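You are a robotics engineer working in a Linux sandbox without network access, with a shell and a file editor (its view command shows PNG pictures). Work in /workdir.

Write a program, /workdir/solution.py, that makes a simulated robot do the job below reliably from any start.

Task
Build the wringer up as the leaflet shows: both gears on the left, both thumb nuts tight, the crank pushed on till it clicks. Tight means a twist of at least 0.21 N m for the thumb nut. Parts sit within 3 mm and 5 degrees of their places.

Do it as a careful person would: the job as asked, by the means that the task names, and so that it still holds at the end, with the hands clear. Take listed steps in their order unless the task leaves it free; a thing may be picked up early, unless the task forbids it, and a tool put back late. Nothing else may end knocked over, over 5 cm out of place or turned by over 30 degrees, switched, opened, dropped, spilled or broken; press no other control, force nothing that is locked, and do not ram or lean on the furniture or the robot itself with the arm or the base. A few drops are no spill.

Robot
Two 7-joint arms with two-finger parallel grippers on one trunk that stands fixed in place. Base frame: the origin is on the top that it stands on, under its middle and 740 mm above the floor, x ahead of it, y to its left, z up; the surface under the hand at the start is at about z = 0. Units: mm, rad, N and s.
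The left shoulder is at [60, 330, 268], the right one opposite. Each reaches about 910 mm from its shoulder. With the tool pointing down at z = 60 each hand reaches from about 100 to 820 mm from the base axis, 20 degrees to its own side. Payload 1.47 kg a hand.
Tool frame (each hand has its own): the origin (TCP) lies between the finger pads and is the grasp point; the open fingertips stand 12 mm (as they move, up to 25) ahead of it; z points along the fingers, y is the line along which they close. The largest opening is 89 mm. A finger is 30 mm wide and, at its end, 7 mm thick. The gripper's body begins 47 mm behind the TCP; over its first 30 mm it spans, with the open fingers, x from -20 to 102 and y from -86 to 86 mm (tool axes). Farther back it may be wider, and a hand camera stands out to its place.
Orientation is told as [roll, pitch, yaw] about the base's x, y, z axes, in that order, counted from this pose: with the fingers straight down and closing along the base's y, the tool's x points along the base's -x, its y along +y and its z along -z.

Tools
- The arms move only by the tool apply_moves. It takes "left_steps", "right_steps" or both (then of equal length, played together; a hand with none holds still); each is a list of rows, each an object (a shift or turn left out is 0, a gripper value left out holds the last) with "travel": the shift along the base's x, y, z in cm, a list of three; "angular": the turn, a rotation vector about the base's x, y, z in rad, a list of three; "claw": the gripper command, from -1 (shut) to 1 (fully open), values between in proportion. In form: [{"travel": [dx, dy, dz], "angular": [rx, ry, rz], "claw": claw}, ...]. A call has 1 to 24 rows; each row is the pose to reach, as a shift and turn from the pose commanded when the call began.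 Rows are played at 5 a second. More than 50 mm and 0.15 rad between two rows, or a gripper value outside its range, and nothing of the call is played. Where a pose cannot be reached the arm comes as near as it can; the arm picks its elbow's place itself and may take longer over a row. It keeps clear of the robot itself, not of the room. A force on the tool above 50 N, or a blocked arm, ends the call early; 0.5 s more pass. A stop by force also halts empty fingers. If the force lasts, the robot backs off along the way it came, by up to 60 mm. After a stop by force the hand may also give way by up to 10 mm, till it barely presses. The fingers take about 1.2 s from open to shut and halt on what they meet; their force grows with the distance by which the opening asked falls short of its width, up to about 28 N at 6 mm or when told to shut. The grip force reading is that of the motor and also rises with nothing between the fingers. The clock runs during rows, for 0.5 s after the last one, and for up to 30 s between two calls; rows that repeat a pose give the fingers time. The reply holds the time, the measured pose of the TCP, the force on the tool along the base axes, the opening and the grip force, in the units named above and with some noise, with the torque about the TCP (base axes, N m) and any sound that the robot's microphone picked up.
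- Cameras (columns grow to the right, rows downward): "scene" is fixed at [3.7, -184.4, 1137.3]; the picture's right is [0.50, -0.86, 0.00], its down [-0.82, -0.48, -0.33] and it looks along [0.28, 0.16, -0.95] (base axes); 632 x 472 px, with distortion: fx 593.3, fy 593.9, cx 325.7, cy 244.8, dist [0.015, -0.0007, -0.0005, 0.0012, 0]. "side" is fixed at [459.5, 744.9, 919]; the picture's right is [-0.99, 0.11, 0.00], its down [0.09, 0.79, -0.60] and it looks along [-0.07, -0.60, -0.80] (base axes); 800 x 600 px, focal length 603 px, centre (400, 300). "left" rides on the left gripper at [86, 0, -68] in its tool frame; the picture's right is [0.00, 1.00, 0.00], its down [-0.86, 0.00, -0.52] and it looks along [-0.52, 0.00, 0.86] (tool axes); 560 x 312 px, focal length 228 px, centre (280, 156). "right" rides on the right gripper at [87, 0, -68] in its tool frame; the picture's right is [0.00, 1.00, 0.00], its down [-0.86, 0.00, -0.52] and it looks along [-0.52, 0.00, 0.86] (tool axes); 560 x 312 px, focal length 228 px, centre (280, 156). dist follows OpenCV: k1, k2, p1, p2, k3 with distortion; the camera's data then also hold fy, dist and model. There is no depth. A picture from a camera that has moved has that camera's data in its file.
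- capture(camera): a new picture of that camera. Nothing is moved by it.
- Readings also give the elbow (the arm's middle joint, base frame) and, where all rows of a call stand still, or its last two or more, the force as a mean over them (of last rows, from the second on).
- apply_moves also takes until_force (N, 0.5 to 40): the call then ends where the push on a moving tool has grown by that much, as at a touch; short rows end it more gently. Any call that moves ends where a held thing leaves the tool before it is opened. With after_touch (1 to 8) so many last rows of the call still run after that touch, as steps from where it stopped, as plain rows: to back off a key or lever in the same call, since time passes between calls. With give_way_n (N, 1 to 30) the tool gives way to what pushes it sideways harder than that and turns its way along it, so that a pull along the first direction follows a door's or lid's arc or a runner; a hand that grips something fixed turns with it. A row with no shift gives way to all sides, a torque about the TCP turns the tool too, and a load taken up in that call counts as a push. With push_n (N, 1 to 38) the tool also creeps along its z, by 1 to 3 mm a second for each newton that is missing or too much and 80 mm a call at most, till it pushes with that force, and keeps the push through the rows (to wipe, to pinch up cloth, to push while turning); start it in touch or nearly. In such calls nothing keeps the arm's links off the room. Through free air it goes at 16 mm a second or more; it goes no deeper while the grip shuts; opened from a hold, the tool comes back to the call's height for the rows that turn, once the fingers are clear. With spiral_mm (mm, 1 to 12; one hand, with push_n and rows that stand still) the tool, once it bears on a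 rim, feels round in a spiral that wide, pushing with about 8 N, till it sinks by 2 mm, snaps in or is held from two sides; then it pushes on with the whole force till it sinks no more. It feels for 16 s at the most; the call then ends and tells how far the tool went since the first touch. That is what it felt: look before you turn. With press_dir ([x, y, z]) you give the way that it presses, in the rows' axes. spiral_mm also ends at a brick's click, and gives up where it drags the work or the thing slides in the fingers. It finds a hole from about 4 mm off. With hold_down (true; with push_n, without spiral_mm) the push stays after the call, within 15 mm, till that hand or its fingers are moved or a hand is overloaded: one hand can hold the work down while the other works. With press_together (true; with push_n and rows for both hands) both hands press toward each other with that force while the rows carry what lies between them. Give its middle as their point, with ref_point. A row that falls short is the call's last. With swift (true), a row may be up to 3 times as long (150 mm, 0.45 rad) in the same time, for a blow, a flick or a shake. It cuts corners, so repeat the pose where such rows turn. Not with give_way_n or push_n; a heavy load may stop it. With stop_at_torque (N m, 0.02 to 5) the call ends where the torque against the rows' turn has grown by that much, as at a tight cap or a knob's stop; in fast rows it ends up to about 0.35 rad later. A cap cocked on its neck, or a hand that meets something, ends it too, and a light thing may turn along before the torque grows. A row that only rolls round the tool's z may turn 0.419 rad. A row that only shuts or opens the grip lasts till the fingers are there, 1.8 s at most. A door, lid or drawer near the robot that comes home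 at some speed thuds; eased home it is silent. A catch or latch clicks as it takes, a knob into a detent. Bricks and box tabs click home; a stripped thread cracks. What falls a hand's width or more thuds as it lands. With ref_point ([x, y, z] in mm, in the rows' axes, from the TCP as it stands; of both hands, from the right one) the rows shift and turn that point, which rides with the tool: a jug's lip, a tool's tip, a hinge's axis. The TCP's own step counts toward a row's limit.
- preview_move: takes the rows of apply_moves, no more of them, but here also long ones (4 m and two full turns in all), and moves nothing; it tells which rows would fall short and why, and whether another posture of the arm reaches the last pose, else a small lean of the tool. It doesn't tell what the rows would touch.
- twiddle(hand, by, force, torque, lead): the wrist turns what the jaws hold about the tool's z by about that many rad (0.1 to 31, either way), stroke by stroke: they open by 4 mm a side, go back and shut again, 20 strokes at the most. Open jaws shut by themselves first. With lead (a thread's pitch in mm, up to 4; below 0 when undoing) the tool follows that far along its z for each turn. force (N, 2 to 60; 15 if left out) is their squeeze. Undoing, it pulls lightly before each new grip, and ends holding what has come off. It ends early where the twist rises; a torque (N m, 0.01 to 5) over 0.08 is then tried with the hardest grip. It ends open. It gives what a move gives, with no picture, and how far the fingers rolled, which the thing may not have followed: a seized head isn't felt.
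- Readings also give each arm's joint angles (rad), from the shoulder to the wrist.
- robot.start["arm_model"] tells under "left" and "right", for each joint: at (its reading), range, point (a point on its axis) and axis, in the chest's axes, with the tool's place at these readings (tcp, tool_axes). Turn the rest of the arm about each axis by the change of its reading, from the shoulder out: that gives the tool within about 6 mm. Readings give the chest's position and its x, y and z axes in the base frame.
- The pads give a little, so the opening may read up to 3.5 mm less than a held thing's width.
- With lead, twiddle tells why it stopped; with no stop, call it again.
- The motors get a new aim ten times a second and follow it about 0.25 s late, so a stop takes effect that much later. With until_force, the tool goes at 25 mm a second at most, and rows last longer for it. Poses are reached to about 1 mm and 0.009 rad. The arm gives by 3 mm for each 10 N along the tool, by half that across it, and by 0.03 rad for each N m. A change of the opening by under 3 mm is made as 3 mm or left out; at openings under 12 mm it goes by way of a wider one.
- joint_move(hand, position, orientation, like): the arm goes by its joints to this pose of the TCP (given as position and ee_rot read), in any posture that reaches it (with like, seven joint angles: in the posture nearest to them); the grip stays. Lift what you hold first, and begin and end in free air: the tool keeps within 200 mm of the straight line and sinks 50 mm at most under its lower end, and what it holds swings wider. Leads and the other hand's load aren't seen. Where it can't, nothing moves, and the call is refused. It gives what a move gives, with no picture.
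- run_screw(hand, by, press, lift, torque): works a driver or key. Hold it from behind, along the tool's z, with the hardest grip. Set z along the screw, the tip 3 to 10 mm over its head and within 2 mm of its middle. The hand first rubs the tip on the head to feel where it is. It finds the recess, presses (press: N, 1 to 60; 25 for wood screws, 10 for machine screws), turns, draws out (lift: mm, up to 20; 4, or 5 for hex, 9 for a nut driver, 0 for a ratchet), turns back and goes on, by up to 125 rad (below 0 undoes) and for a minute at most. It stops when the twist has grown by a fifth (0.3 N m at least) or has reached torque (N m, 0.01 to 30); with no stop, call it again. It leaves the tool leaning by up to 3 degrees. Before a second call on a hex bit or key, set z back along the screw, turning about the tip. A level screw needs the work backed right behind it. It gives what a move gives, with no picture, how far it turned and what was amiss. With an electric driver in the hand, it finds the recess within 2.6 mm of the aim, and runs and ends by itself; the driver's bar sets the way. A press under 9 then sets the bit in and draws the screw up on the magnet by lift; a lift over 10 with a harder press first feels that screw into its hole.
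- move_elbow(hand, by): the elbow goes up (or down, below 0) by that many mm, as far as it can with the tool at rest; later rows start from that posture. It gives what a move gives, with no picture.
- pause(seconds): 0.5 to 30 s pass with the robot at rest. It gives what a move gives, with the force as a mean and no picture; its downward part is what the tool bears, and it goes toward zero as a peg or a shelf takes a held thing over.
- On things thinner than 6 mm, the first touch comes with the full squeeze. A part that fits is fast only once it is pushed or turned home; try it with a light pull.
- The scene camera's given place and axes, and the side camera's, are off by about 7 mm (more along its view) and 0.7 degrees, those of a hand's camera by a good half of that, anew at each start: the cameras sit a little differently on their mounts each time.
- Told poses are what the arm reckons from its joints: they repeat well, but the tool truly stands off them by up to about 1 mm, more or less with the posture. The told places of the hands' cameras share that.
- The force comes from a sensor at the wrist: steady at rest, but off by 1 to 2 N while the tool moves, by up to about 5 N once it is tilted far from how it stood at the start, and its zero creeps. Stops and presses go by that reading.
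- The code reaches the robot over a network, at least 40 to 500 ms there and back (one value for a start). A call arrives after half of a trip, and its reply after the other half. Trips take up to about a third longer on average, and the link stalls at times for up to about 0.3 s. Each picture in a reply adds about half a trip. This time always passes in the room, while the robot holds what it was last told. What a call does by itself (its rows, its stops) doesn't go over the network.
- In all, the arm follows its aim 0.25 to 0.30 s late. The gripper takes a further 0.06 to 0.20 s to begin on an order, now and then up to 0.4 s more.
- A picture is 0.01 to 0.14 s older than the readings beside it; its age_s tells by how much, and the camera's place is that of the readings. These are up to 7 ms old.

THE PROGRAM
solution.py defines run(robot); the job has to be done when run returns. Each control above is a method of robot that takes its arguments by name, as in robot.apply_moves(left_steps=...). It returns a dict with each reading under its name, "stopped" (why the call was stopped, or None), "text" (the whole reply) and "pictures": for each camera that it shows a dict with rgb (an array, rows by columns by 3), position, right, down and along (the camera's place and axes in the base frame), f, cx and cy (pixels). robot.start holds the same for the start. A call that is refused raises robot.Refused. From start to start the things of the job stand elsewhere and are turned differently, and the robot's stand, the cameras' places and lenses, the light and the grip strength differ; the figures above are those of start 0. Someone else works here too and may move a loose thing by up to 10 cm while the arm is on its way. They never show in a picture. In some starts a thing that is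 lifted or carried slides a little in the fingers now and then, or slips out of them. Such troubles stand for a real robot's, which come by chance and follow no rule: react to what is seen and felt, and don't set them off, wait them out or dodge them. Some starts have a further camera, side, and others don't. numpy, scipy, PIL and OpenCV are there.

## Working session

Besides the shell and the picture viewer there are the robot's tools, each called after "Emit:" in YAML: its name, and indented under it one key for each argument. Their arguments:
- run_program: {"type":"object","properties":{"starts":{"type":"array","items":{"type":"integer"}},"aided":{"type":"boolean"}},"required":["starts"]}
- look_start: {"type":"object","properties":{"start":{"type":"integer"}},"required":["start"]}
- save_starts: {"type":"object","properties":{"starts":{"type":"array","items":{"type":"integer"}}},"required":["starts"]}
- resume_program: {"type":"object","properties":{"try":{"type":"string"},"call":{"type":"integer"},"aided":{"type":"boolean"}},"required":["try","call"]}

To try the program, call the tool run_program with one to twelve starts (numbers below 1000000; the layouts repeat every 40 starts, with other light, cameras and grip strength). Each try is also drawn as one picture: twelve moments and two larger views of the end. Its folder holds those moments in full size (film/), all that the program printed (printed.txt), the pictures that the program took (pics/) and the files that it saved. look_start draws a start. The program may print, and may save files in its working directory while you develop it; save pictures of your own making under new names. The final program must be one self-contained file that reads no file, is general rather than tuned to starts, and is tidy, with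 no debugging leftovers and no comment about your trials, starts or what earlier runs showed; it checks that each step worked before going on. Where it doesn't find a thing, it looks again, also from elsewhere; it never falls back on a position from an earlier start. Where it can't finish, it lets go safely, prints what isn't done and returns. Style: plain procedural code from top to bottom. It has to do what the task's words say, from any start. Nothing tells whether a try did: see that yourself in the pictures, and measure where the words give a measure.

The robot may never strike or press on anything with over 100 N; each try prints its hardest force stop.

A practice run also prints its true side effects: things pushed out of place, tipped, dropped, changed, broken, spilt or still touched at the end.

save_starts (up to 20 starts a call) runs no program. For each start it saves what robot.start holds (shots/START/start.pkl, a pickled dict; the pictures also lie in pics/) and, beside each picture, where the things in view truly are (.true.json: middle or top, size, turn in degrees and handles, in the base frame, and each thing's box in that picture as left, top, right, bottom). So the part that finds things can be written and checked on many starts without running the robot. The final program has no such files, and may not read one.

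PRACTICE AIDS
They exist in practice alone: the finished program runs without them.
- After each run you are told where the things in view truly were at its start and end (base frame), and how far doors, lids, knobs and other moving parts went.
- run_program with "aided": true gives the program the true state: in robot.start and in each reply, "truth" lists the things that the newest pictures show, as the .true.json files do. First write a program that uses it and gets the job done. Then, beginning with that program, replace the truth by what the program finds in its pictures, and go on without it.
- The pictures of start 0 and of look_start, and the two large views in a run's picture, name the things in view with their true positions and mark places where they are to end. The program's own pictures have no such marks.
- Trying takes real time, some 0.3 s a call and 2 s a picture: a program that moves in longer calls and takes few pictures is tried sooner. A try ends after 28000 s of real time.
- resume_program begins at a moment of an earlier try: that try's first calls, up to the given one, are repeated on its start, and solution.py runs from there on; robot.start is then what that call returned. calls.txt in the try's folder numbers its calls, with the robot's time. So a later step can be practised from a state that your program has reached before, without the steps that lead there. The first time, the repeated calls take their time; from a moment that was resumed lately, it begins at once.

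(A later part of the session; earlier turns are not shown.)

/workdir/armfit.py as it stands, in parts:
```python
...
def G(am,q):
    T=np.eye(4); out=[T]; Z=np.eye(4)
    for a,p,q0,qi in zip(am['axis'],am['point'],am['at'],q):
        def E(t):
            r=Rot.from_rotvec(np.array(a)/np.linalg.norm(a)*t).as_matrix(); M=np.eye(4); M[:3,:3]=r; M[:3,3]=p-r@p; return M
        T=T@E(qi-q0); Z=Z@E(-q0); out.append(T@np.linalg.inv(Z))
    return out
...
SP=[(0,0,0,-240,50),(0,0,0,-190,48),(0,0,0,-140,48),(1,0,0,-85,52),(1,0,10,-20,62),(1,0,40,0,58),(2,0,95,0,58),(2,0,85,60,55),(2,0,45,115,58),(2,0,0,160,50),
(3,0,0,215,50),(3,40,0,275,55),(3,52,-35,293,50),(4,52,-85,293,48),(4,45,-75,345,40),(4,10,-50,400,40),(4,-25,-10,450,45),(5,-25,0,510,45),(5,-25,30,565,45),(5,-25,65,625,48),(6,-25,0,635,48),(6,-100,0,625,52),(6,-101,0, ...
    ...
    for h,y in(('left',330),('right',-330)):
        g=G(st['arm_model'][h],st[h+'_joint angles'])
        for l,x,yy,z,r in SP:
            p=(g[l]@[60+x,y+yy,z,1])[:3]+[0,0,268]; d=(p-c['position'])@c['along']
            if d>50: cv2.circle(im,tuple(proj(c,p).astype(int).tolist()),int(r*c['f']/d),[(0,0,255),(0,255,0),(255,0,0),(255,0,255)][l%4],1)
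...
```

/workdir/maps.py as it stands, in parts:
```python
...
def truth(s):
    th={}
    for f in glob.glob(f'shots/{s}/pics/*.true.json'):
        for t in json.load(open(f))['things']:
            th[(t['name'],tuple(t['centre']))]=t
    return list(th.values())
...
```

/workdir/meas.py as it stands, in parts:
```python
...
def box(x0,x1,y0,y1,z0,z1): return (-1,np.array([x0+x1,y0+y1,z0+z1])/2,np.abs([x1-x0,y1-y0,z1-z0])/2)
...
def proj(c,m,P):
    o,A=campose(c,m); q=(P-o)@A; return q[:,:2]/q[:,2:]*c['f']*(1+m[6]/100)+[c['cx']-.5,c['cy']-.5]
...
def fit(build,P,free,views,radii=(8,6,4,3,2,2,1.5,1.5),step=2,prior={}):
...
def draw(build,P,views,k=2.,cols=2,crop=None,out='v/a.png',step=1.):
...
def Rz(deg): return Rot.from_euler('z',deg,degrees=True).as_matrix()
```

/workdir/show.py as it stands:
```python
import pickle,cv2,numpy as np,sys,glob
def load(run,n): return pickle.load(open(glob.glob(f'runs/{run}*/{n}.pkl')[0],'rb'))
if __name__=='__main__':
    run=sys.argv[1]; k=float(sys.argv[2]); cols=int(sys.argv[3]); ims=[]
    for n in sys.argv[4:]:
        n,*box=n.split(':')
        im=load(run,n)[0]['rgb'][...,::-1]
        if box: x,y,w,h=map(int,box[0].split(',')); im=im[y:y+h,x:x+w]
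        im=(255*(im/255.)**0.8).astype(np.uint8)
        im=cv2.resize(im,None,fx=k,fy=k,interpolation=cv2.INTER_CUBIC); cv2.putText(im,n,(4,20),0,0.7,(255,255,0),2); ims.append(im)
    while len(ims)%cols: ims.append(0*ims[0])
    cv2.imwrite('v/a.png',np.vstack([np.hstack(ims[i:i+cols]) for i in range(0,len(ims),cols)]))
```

View /workdir/v/a.png

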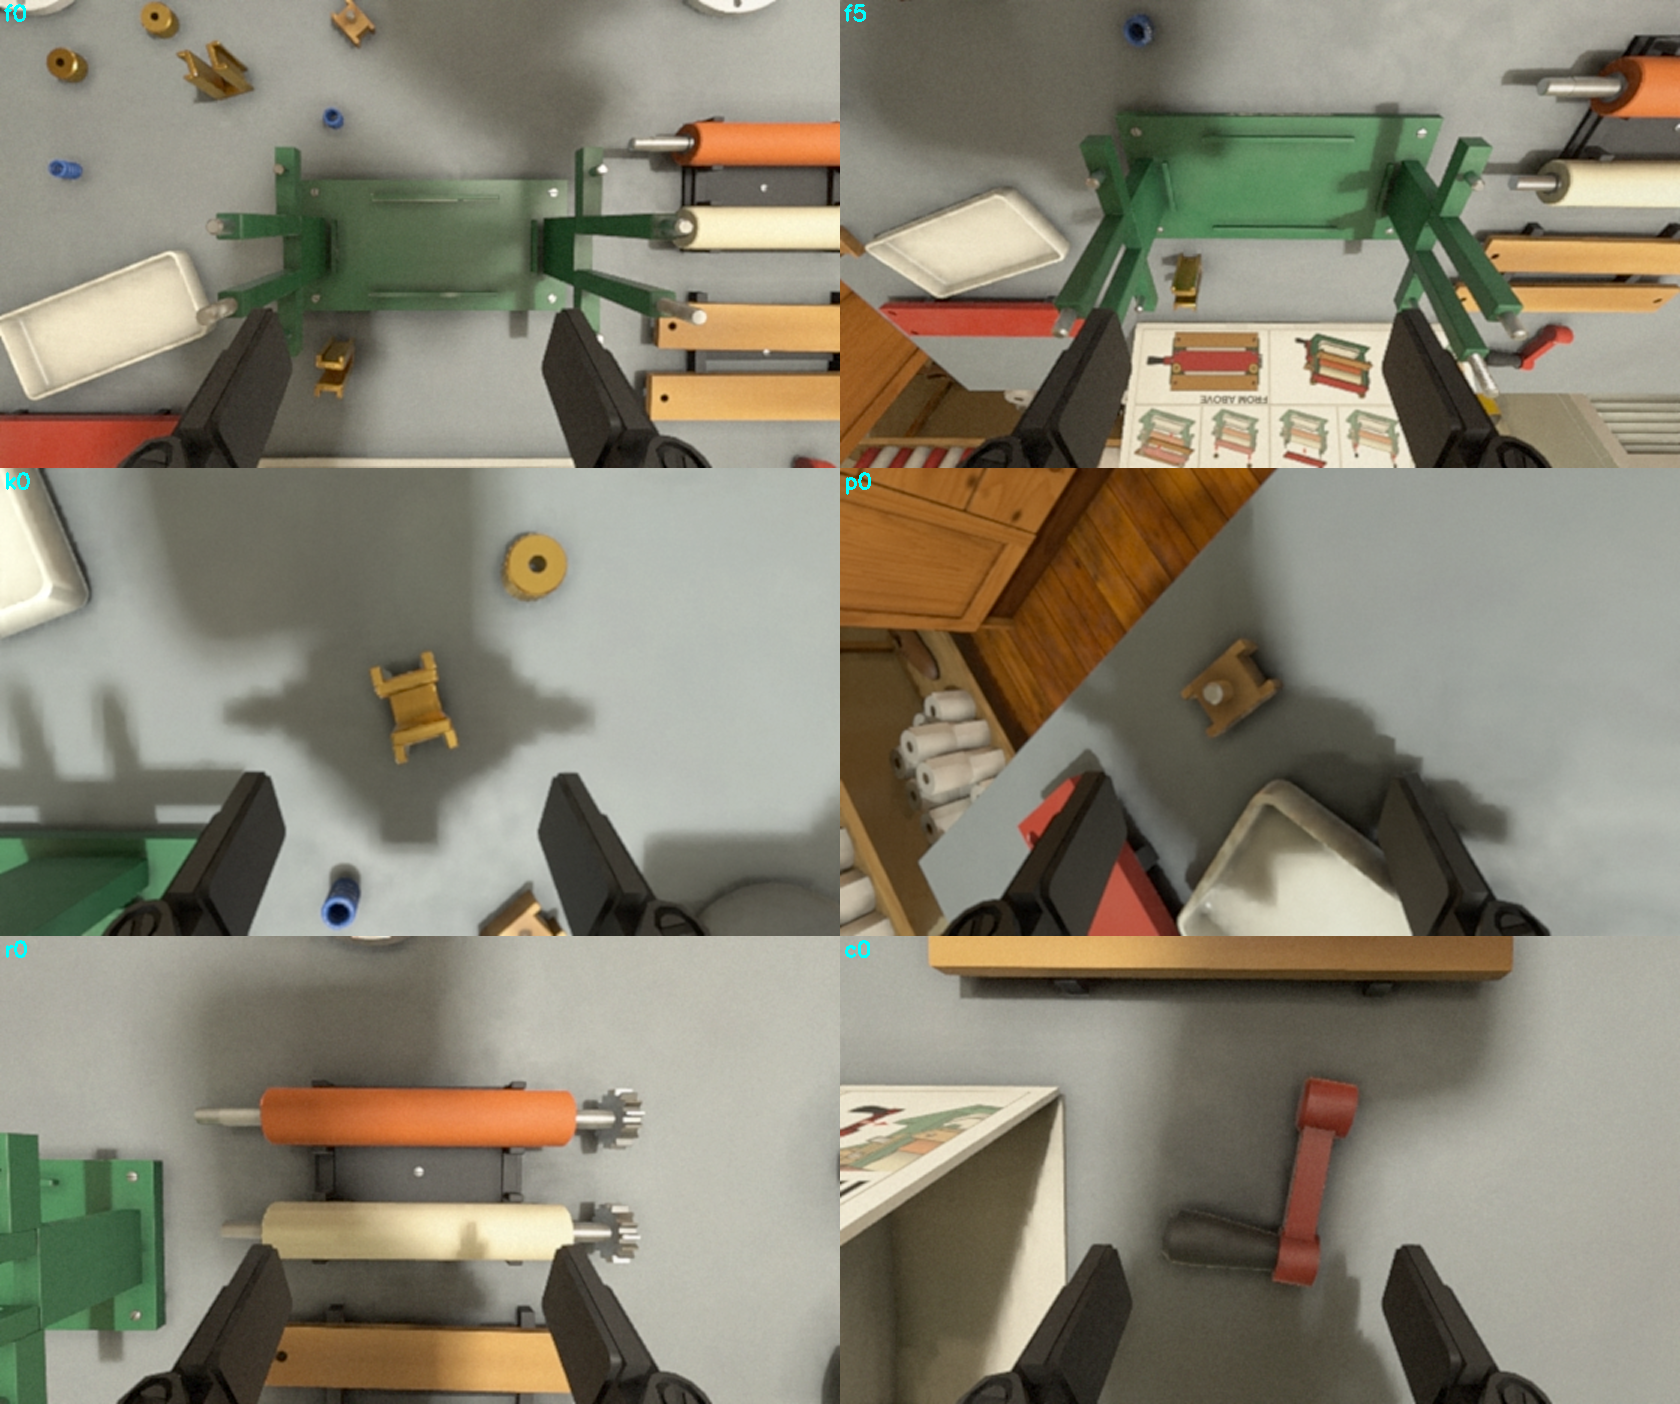

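```bash
cd /workdir && cat > carve2.py <<'EOF'
from armfit import *
import sys
data=pickle.load(open('runs/007_start9/carve.pkl','rb')); st=pickle.load(open('shots/9/start.pkl','rb'))
X,Y,Z=np.meshgrid(np.arange(-190,150,6),np.arange(-160,161,6),np.arange(-120,900,6),indexing='ij')
P=np.stack([X,Y,Z],-1).reshape(-1,3).astype(float)
zr={1:(-120,70),2:(-70,220),3:(160,360),4:(230,500),5:(420,700),6:(570,760)}
sel={l:(P[:,2]>=a)&(P[:,2]<=b) for l,(a,b) in zr.items()}
bg={c:np.median(np.stack([cv2.GaussianBlur(d[1][c]['rgb'],(0,0),1) for d in data[:1]]),0) for c in('scene','side')}
rows=[];V={}
for h,rng,sg in(('left',range(1,13),-1),('right',range(13,len(data)),1)):
    yes={l:np.zeros(sel[l].sum()) for l in zr}; n={l:np.zeros(sel[l].sum()) for l in zr}
    for i in rng:
        r,pics=data[i]
        for cam,c in pics.items():
            im=cv2.GaussianBlur(c['rgb'],(0,0),1).astype(float); v=im.mean(2); sat=(im.max(2)-im.min(2))/(im.max(2)+1)
            white=np.percentile(v,98); m=(v>.72*white)&(sat<.3)
            m|=(np.abs(im-bg[cam]).max(2)>25)
            m=cv2.morphologyEx(m.astype(np.uint8),cv2.MORPH_CLOSE,np.ones((9,9)))
            if i in(3,20): cv2.imwrite(f'v/m_{i}_{cam}.png',np.hstack([im[...,::-1],np.dstack([m*255]*3)]))
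            g=G(st['arm_model'][h],r[h+'_joint angles'])
            for l in zr:
                W=(P[sel[l]]+[60,-330*sg,0])@g[l][:3,:3].T+g[l][:3,3]+[0,0,268]
                uv=proj(c,W).round().astype(int); ok=(uv>=0).all(1)&(uv<m.shape[::-1]).all(1)&((W-c['position'])@c['along']>100)
                n[l]+=ok; yes[l][ok]+=m[uv[ok,1],uv[ok,0]]
    for ax in(1,0):
        im=np.zeros((len(np.unique(Z)),len(np.unique(Y if ax==0 else X)),3),np.uint8)
        for l in zr:
            f=np.zeros(len(P)); f[sel[l]]=yes[l]/(n[l]+.3)
            vol=(f>.92*np.percentile(f[sel[l]],99.5)); V[h,l]=P[vol]
            v=vol.reshape(X.shape).any(ax).T
            im[...,l%3]|=(v*220).astype(np.uint8)
        im=cv2.resize(im,None,fx=6,fy=6,interpolation=cv2.INTER_NEAREST); o=-193 if ax==1 else -163
        for a in range(-150,151,50): cv2.line(im,(a-o,0),(a-o,1100),(128,128,128) if a else (255,255,255),1)
        for z in range(-100,900,50): cv2.line(im,(0,z+123),(400,z+123),(128,128,128),1); cv2.putText(im,str(z),(0,z+123),0,.4,(255,255,255))
        for l,x,y,z,r in SP: cv2.circle(im,((x if ax==1 else y)-o,z+123),r,(255,255,255),1)
        rows.append(im)
cv2.imwrite('v/a.png',np.hstack(rows)); pickle.dump(V,open('vox.pkl','wb'))
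EOF
time python3 carve2.py
```

```text
[ WARN:0@1.500] global loadsave.cpp:1063 imwrite_ Unsupported depth image for selected encoder is fallbacked to CV_8U.

real	0m13.209s
user	0m24.118s
sys	0m0.534s
```

View /workdir/v/a.png

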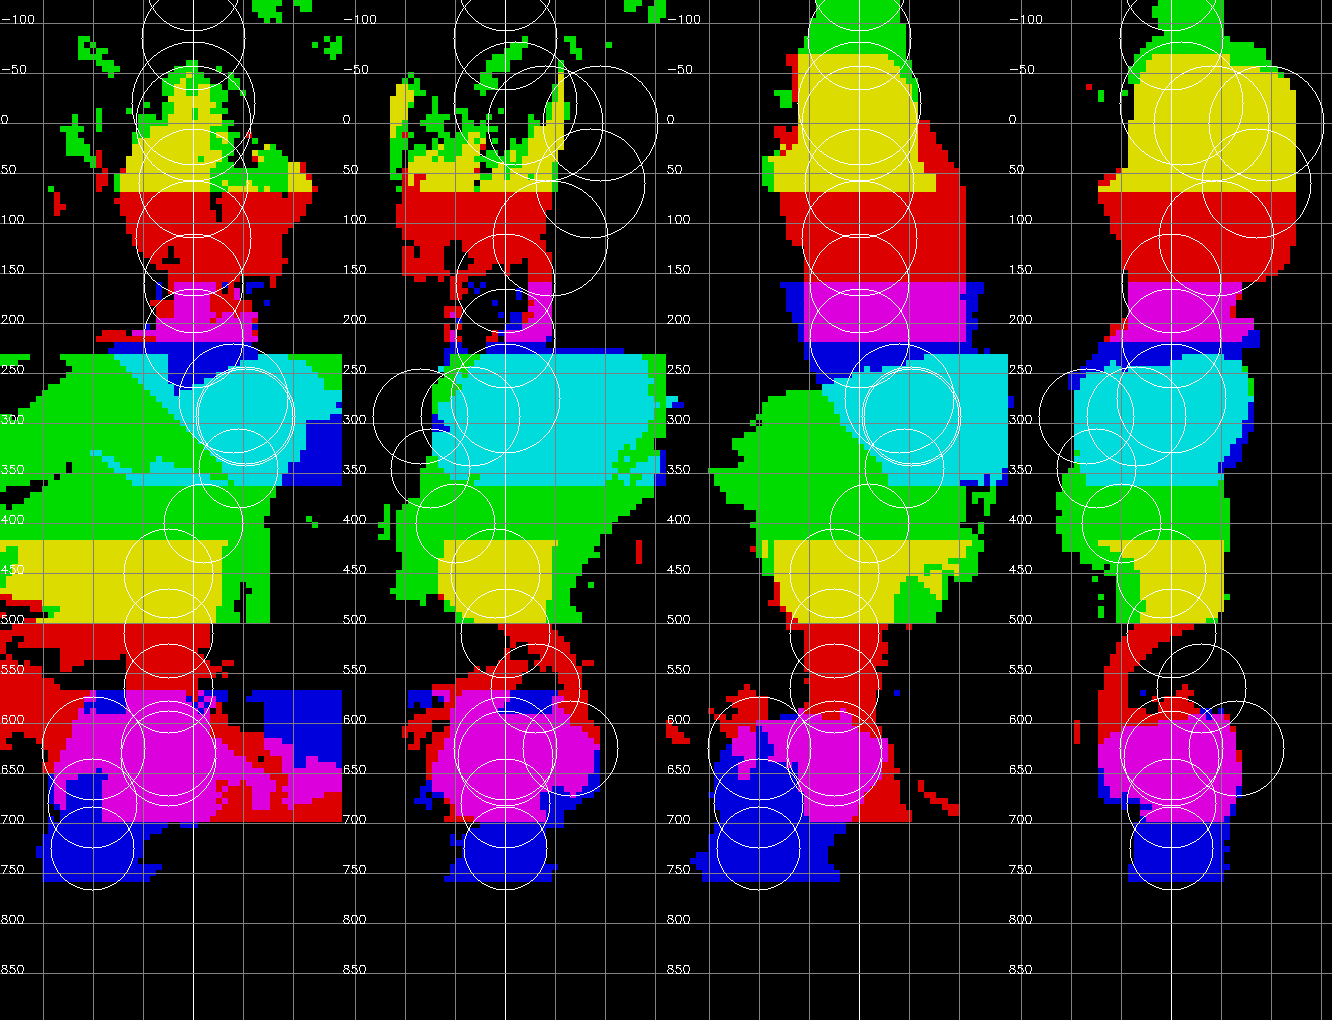

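```bash
cd /workdir && python3 show.py 006 1.5 2 gear0 gear1 shaft0 shaft2 nut0 nut1 crank0 block0 && cp v/a.png v/b.png && python3 show.py 004 1.5 2 d0 b0 t0 t1 r1 s0
```

```text
(no output)
```

View /workdir/v/b.png

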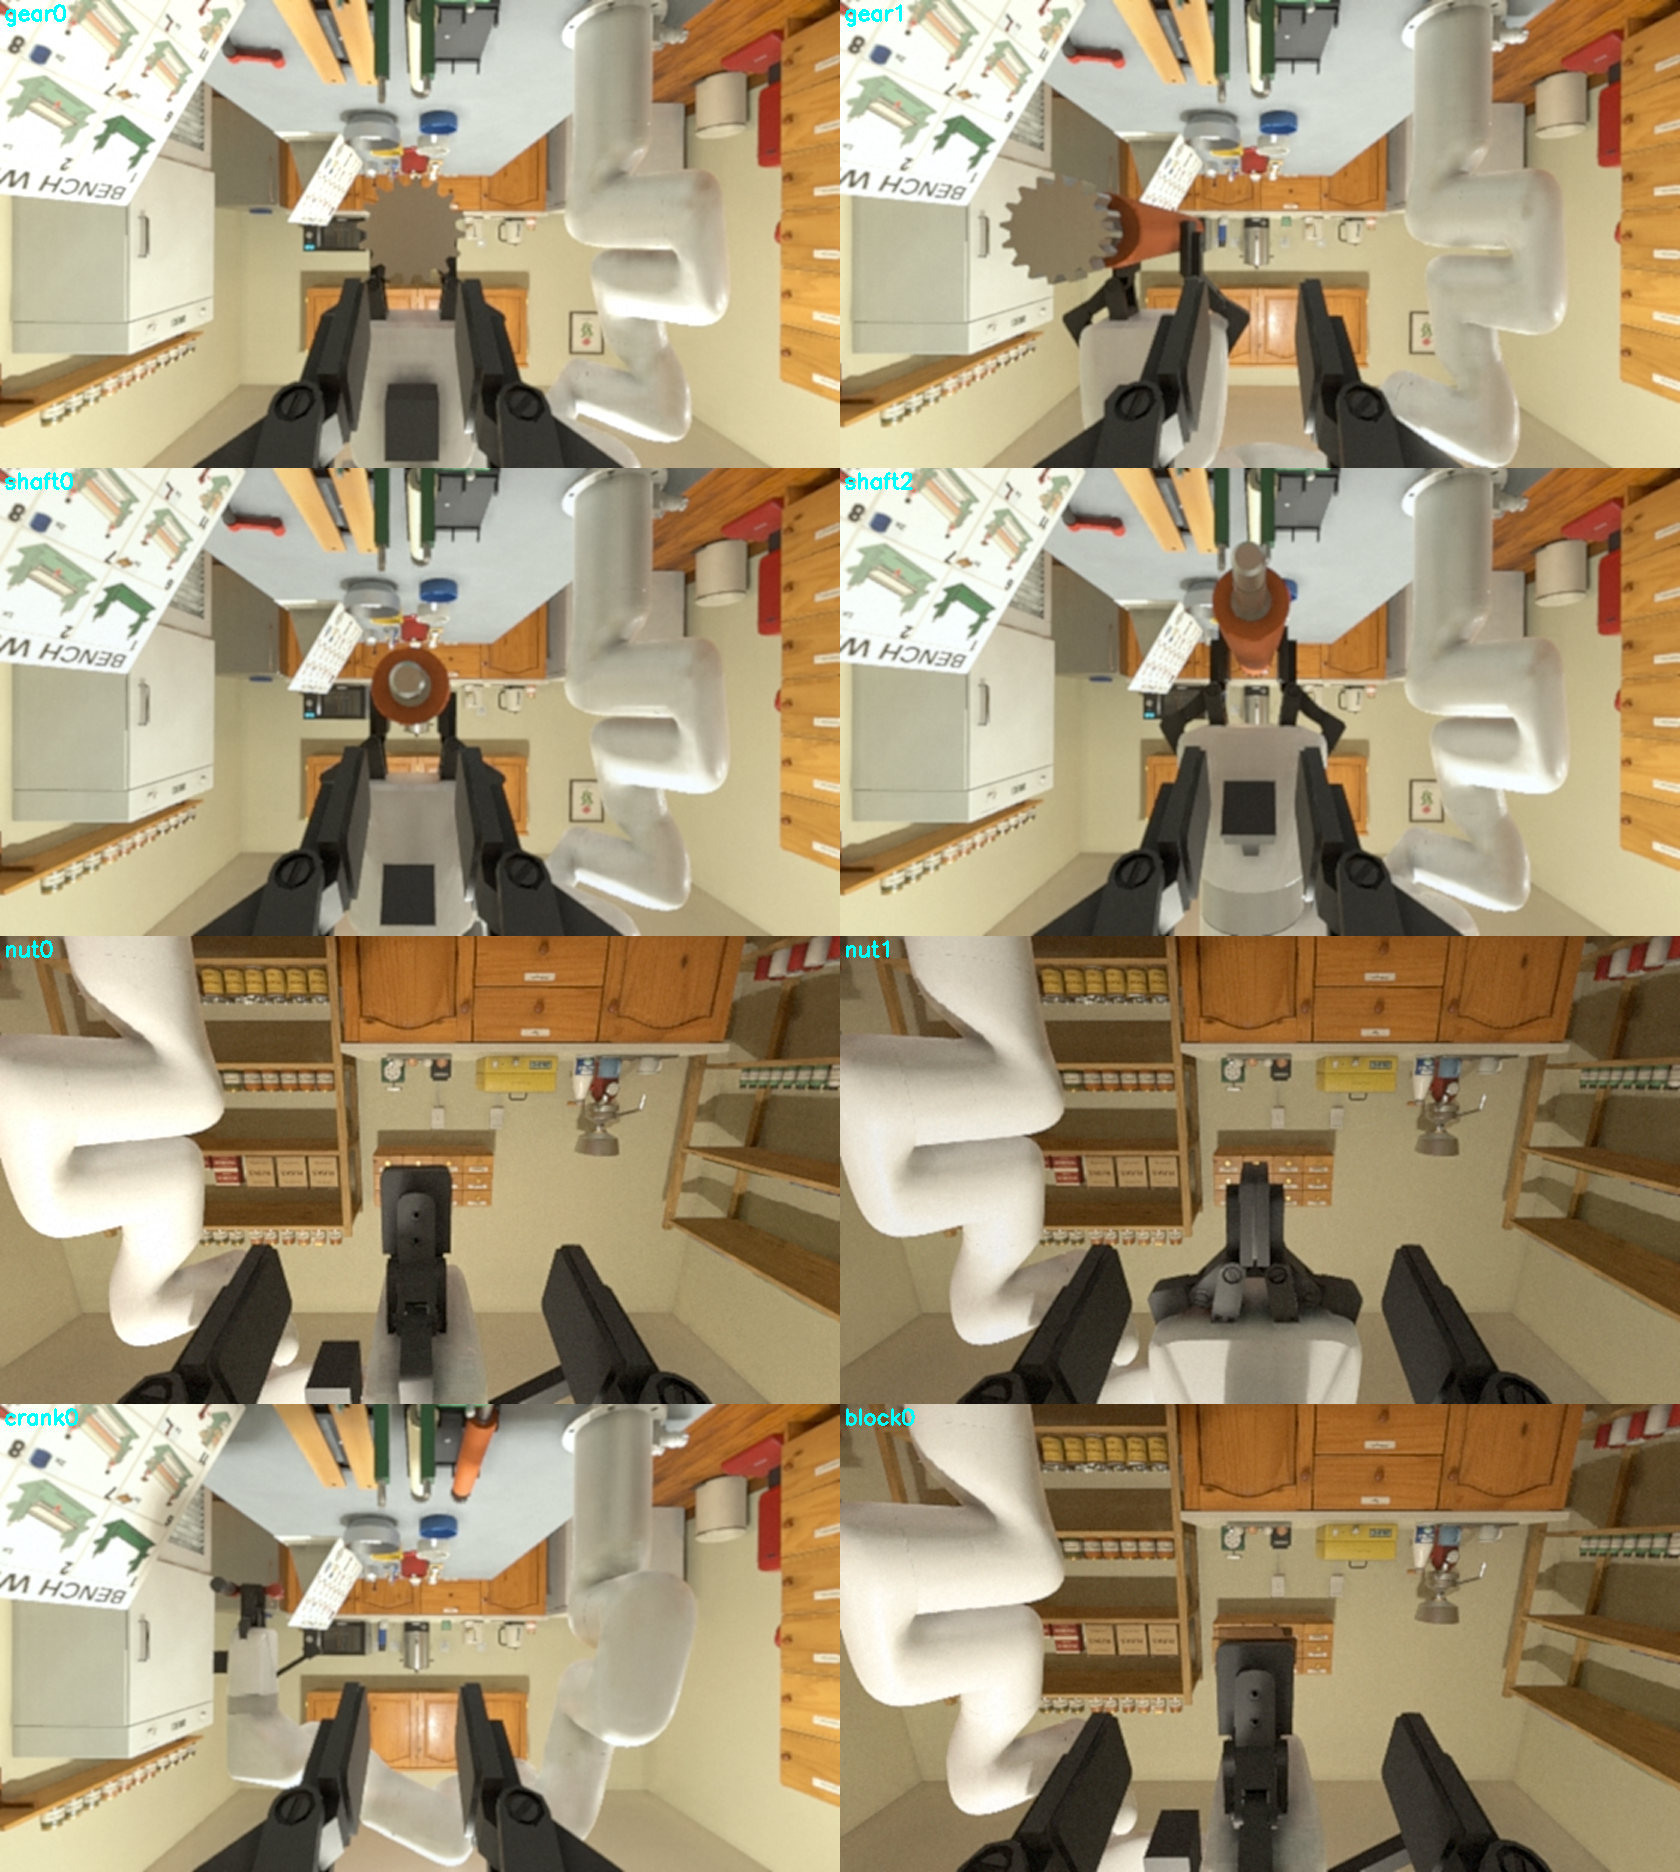

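View /workdir/v/a.png

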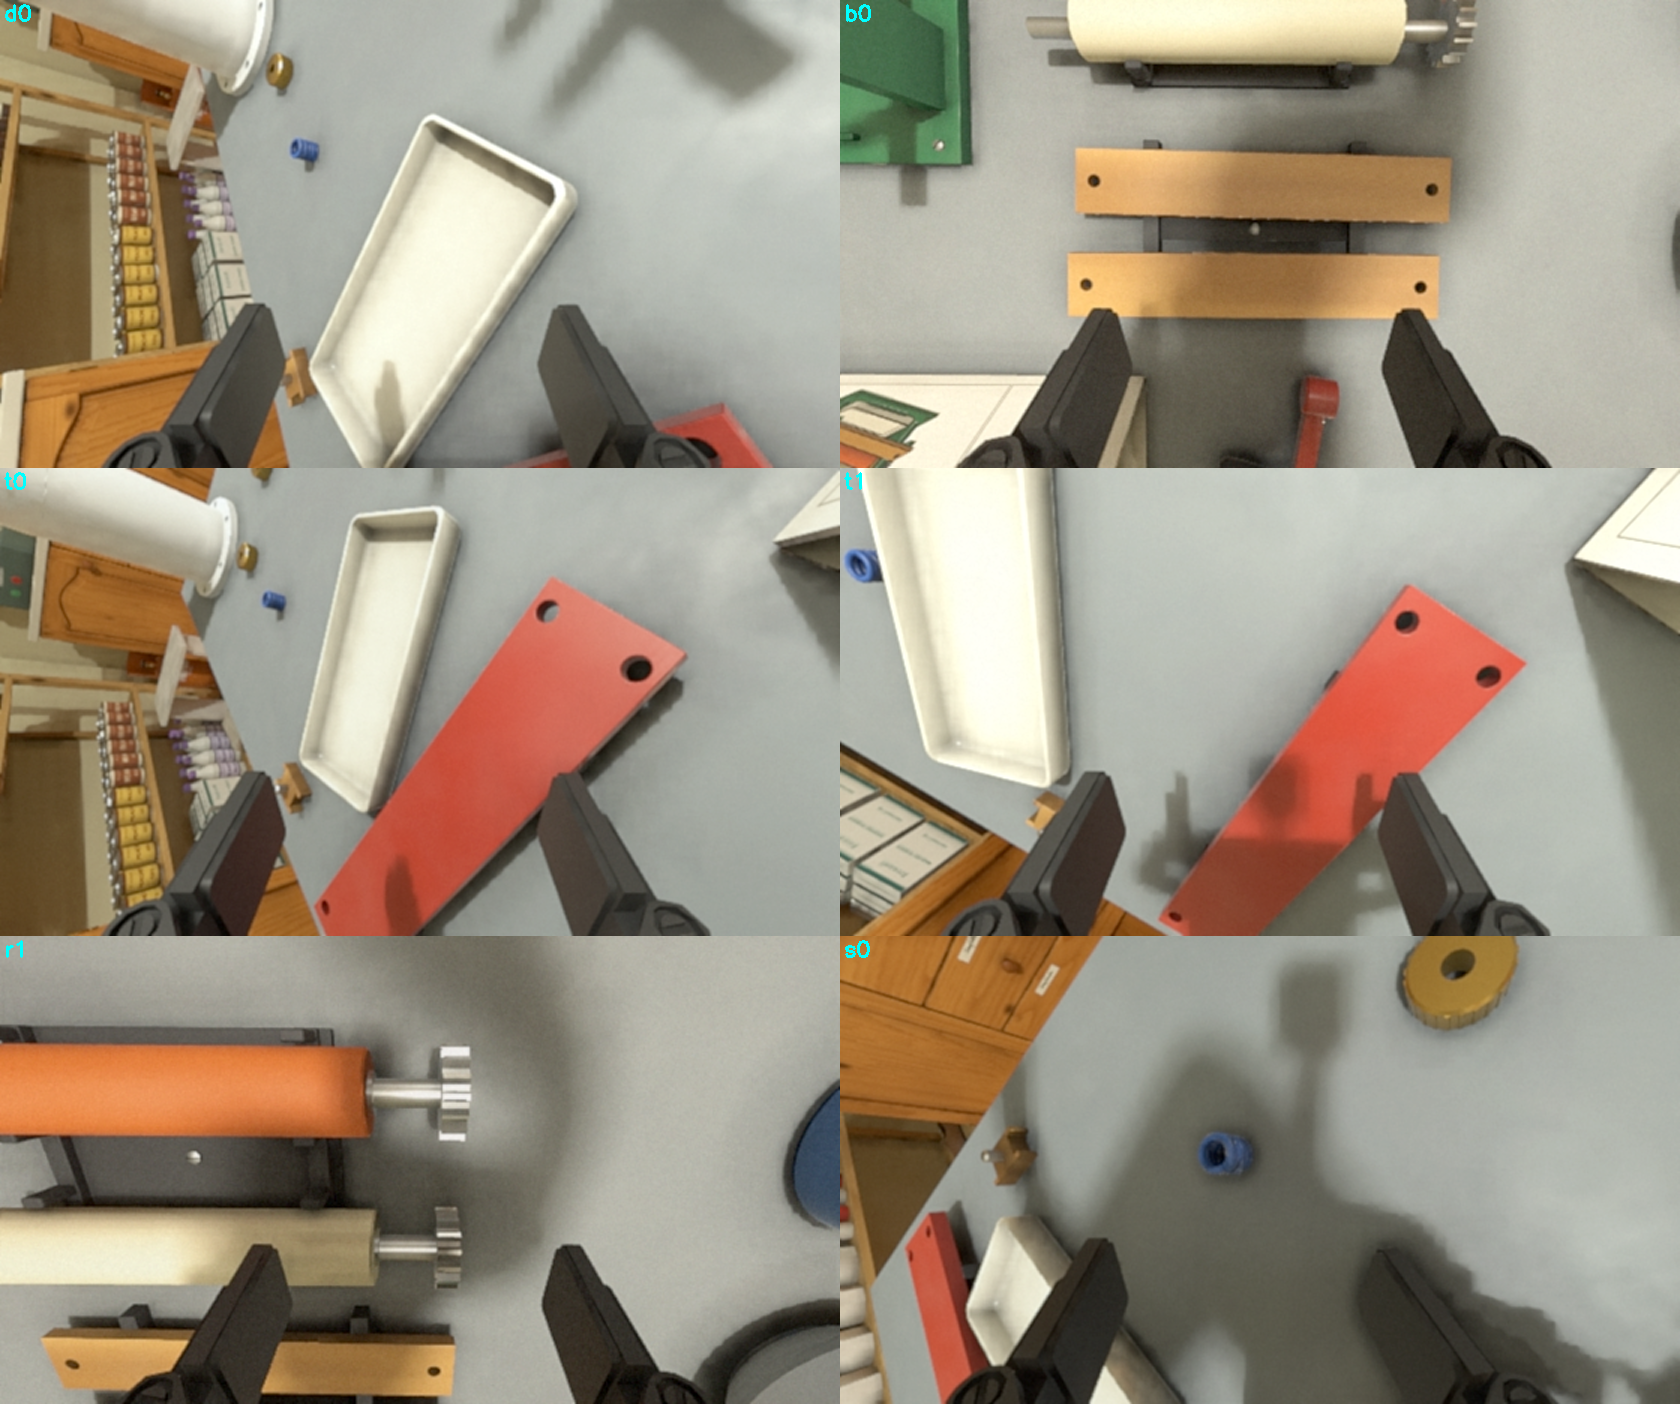

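```bash
cd /workdir && python3 - <<'EOF'
import pickle,numpy as np
from maps import truth
np.set_printoptions(suppress=True,precision=4,linewidth=200)
ks=set();fs=[]
for s in range(40):
    st=pickle.load(open(f'shots/{s}/start.pkl','rb'))
    for h in('left','right'):
        c=st['pictures'][h]; ks.add(tuple(c.keys())); fs.append((c['f'],c['cx'],c['cy']))
    if s<3: print({k:v for k,v in c.items() if k!='rgb'}, st['right_position'],st['right_ee_rot'],st['left_position'],st['chest position'],st['chest axes'])
print(ks,set(fs))
print(st['arm_model'])
print([k for k in st])
for n in('top bar','feed board','leaflet','driven roller'):
    print(n,[t['yaw'] for s in range(40) for t in truth(s) if t['name']==n])
print(set(tuple(t['size']) for s in range(40) for t in truth(s) if t['name']=='leaflet'))
print(set(t['name'] for s in range(40) for t in truth(s)))
EOF
```

```text
{'position': array([ 244.2, -325.1,  420.3]), 'right': array([-0.0008,  1.    ,  0.0006]), 'down': array([0.856 , 0.0004, 0.5171]), 'along': array([ 0.5171,  0.0009, -0.856 ]), 'f': 227.7, 'cx': 280.0, 'cy': 156.0, 'age_s': 0.083} [330.0, -324.8, 352.5] [0.0, 0.0, 0.0] [460.9, 33.1, 395.0] [0.0, 0.1, 268.0] [[1.0, 0.0004, 0.0], [-0.0004, 1.0, 0.0], [0.0, 0.0, 1.0]]
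{'position': array([ 208.3, -259. ,  486. ]), 'right': array([-0.0007,  1.    ,  0.0002]), 'down': array([0.8553, 0.0005, 0.518 ]), 'along': array([ 0.518 ,  0.0005, -0.8553]), 'f': 227.7, 'cx': 280.0, 'cy': 156.0, 'age_s': 0.026} [294.5, -258.6, 418.6] [0.0, 0.0, 0.0] [383.5, 76.5, 412.1] [0.1, -0.0, 268.0] [[1.0, 0.0, 0.0], [0.0, 1.0, 0.0], [0.0, 0.0, 1.0]]
{'position': array([ 277.8, -284.6,  445.6]), 'right': array([-0.0003,  1.    ,  0.0015]), 'down': array([ 0.855 , -0.0005,  0.5186]), 'along': array([ 0.5186,  0.0015, -0.855 ]), 'f': 227.7, 'cx': 280.0, 'cy': 156.0, 'age_s': 0.102} [365.2, -284.0, 378.1] [0.003, -0.002, 0.002] [317.8, 41.8, 414.1] [-0.1, 0.2, 267.9] [[1.0, 0.0004, 0.0], [-0.0004, 1.0, 0.0], [0.0, 0.0, 1.0]]
{('position', 'right', 'down', 'along', 'f', 'cx', 'cy', 'age_s', 'rgb')} {(227.7, 280.0, 156.0)}
{'left': {'at': [0.81594, -0.22061, -0.1501, 1.6921, -0.03299, 1.66696, -2.47418], 'range': [[-3.05433, 3.05433], [-2.02458, 2.05949], [-3.05433, 3.05433], [-0.05236, 3.15905], [-3.05433, 3.05433], [-1.65806, 3.10669], [-3.05433, 3.05433]], 'point': [[60.0, 330.0, 0.0], [60.0, 330.0, 0.0], [16.1, 376.7, 285.9], [56.5, 345.2, 297.3], [320.2, 141.1, 407.5], [320.2, 141.1, 407.5], [380.0, 94.1, 310.5]], 'axis': [[0.0, 0.0, -1.0], [0.7284, 0.6852, 0.0], [0.1499, -0.1594, -0.9758], [0.6202, 0.7837, -0.0327], [-0.7824, 0.6152, -0.0966], [0.6181, 0.7861, 0.0002], [-0.0005, 0.0002, 1.0]], 'slides': [False, False, False, False, False, False, False], 'tcp': [380.1, 94.1, 160.7], 'tool_axes': [[-1.0, -0.0012, -0.0005], [-0.0012, 1.0, -0.0002], [0.0005, -0.0002, -1.0]]}, 'right': {'at': [1.29137, -0.76428, -0.71227, 2.15635, -0.46827, 1.60623, -2.42758], 'range': [[-3.05433, 3.05433], [-2.02458, 2.05949], [-3.05433, 3.05433], [-0.05236, 3.15905], [-3.05433, 3.05433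], [-1.65806, 3.10669], [-3.05433, 3.05433]], 'point': [[60.0, -330.0, 0.0], [60.0, -330.0, 0.0], [4.1, -524.9, 211.6], [45.0, -506.8, 239.1], [324.5, -310.6, 321.0], [324.5, -310.6, 321.0], [381.9, -260.6, 224.1]], 'axis': [[0.0, 0.0, 1.0], [-0.9612, 0.2758, 0.0], [-0.1909, -0.6651, 0.7219], [-0.5974, 0.6623, 0.4523], [0.7547, 0.655, 0.0376], [-0.6555, 0.7552, 0.0014], [0.0007, 0.0025, -1.0]], 'slides': [False, False, False, False, False, False, False], 'tcp': [382.0, -260.2, 74.3], 'tool_axes': [[-1.0, -0.0008, -0.0007], [-0.0008, 1.0, 0.0025], [0.0007, 0.0025, -1.0]]}}
['stopped', 'text', 'time', 'left_position', 'left_ee_rot', 'left_ft_force', 'left_moment', 'left_gripper_width', 'left_grasp_force', 'left_joint angles', 'left_elbow', 'right_position', 'right_ee_rot', 'right_ft_force', 'right_moment', 'right_gripper_width', 'right_grasp_force', 'right_joint angles', 'right_elbow', 'chest position', 'chest axes', 'pictures', 'arm_model']
top bar [-90.0, -90.0, -93.0, -90.0, -90.0, -90.0, -84.0, -90.0, -92.0, -91.0, -90.0, -97.0, -86.0, -89.0, -90.0, -90.0, -92.0, -90.0, -91.0, -90.0, -93.0, -90.0, -90.0, -89.0, -90.0, -90.0, -90.0, -90.0, -90.0, -90.0, -90.0, -90.0, -90.0, -92.0, -90.0, -90.0, -90.0, -90.0, -90.0, -89.0]
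feed board [-91.0, -90.0, -95.0, -90.0, -91.0, -92.0, -94.0, -86.0, -91.0, -90.0, -95.0, -90.0, -88.0, -90.0, -82.0, -89.0, -83.0, -90.0, -96.0, -89.0, -89.0, -95.0, -91.0, -93.0, -90.0, -90.0, -92.0, -88.0, -87.0, -90.0, -86.0, -90.0, -82.0, -95.0, -84.0, -91.0, -86.0, -96.0, -85.0, -93.0, -88.0, -85.0, -95.0, -90.0, -96.0, -90.0, -89.0, -86.0, -92.0, -93.0, -93.0, -88.0, -83.0, -85.0, -90.0, -85.0, -91.0, -90.0, -98.0, -92.0, -88.0, -88.0, -93.0, -95.0, -90.0, -90.0, -92.0, -86.0, -91.0, -88.0, -89.0, -97.0, -87.0, -90.0, -91.0, -90.0, -85.0, -90.0, -83.0, -96.0]
leaflet [-90.0, -91.0, -91.0, -90.0, -92.0, -90.0, -90.0, -90.0, -90.0, -87.0, -90.0, -90.0, -93.0, -87.0, -89.0, -88.0, -90.0, -91.0, -91.0, -94.0, -91.0, -90.0, -93.0, -88.0, -91.0, -91.0, -90.0, -88.0, -91.0, -90.0, -90.0, -90.0, -90.0, -89.0, -93.0, -90.0]
driven roller [-180.0, -180.0, -180.0, -180.0, -180.0, -180.0, -180.0, -180.0, -180.0, -180.0, -180.0, -180.0, -180.0, -180.0, -180.0, -180.0, -180.0, -180.0, -180.0, -180.0, -180.0, -180.0, -180.0, -180.0, -180.0, -180.0, -180.0, -180.0, -180.0, -180.0, -180.0, -180.0, -180.0, -180.0, -180.0, -180.0, -180.0, -180.0, -180.0, -180.0]
{(420.0, 193.0, 265.0)}
{'feed board', 'pressure block', 'top bar', 'top roller', 'crank handle', 'drip pan', 'leaflet', 'driven roller', 'pressure spring', 'thumb nut', 'bearing fork'}
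```

```bash
cd /workdir && cat > leaf.py <<'EOF'
from meas import *
import pickle
CAM={k:v for k,v in pickle.load(open('frameP.pkl','rb')).items() if k[0] in 'LR' and k[1:].isdigit()}
def VV(l='',r=''): return [(load('004',n)[0],'L') for n in l.split()]+[(load('004',n)[0],'R') for n in r.split()]
V=[(load('003','leaf%d'%i)[0],'L') for i in range(6)]+VV('f4 f5 f6 f7 c0 c1','f8 f9 t1')
def build(P):
    R=Rz(P['A'])@Rot.from_euler('y',-P['T'],degrees=True).as_matrix()
    return [([box(0,P['L'],-P['w'],P['w'],-P['t'],0)],np.array([P['X'],P['Y'],P['Z']]),R)]
P=dict(X=549.5,Y=88,Z=3,A=0,T=55,L=320,w=210,t=4,**CAM)
P=fit(build,P,['X','Y','T','L','A'],V,radii=(12,10,8,6,4),prior=dict(L=20,T=5),step=4)
P=fit(build,P,['X','Y','Z','T','L','A','w','t'],V,radii=(4,3,3,2,2),prior=dict(L=20,T=5),step=4)
draw(build,P,[V[i] for i in (0,2,4,6,8,10,11,12,14)],k=1.1,cols=3,step=2)
EOF
python3 leaf.py
```

```text
n 1630 med 0.321
X=550.75(0.05) Y=84.81(0.07) T=57.05(0.04) L=308.66(0.11) A=0.16(0.02)
n 1622 med 0.256
X=550.67(0.09) Y=85.37(0.10) Z=3.11(0.13) T=57.22(0.06) L=308.12(0.14) A=0.06(0.02) w=208.81(0.09) t=3.42(0.24)
```

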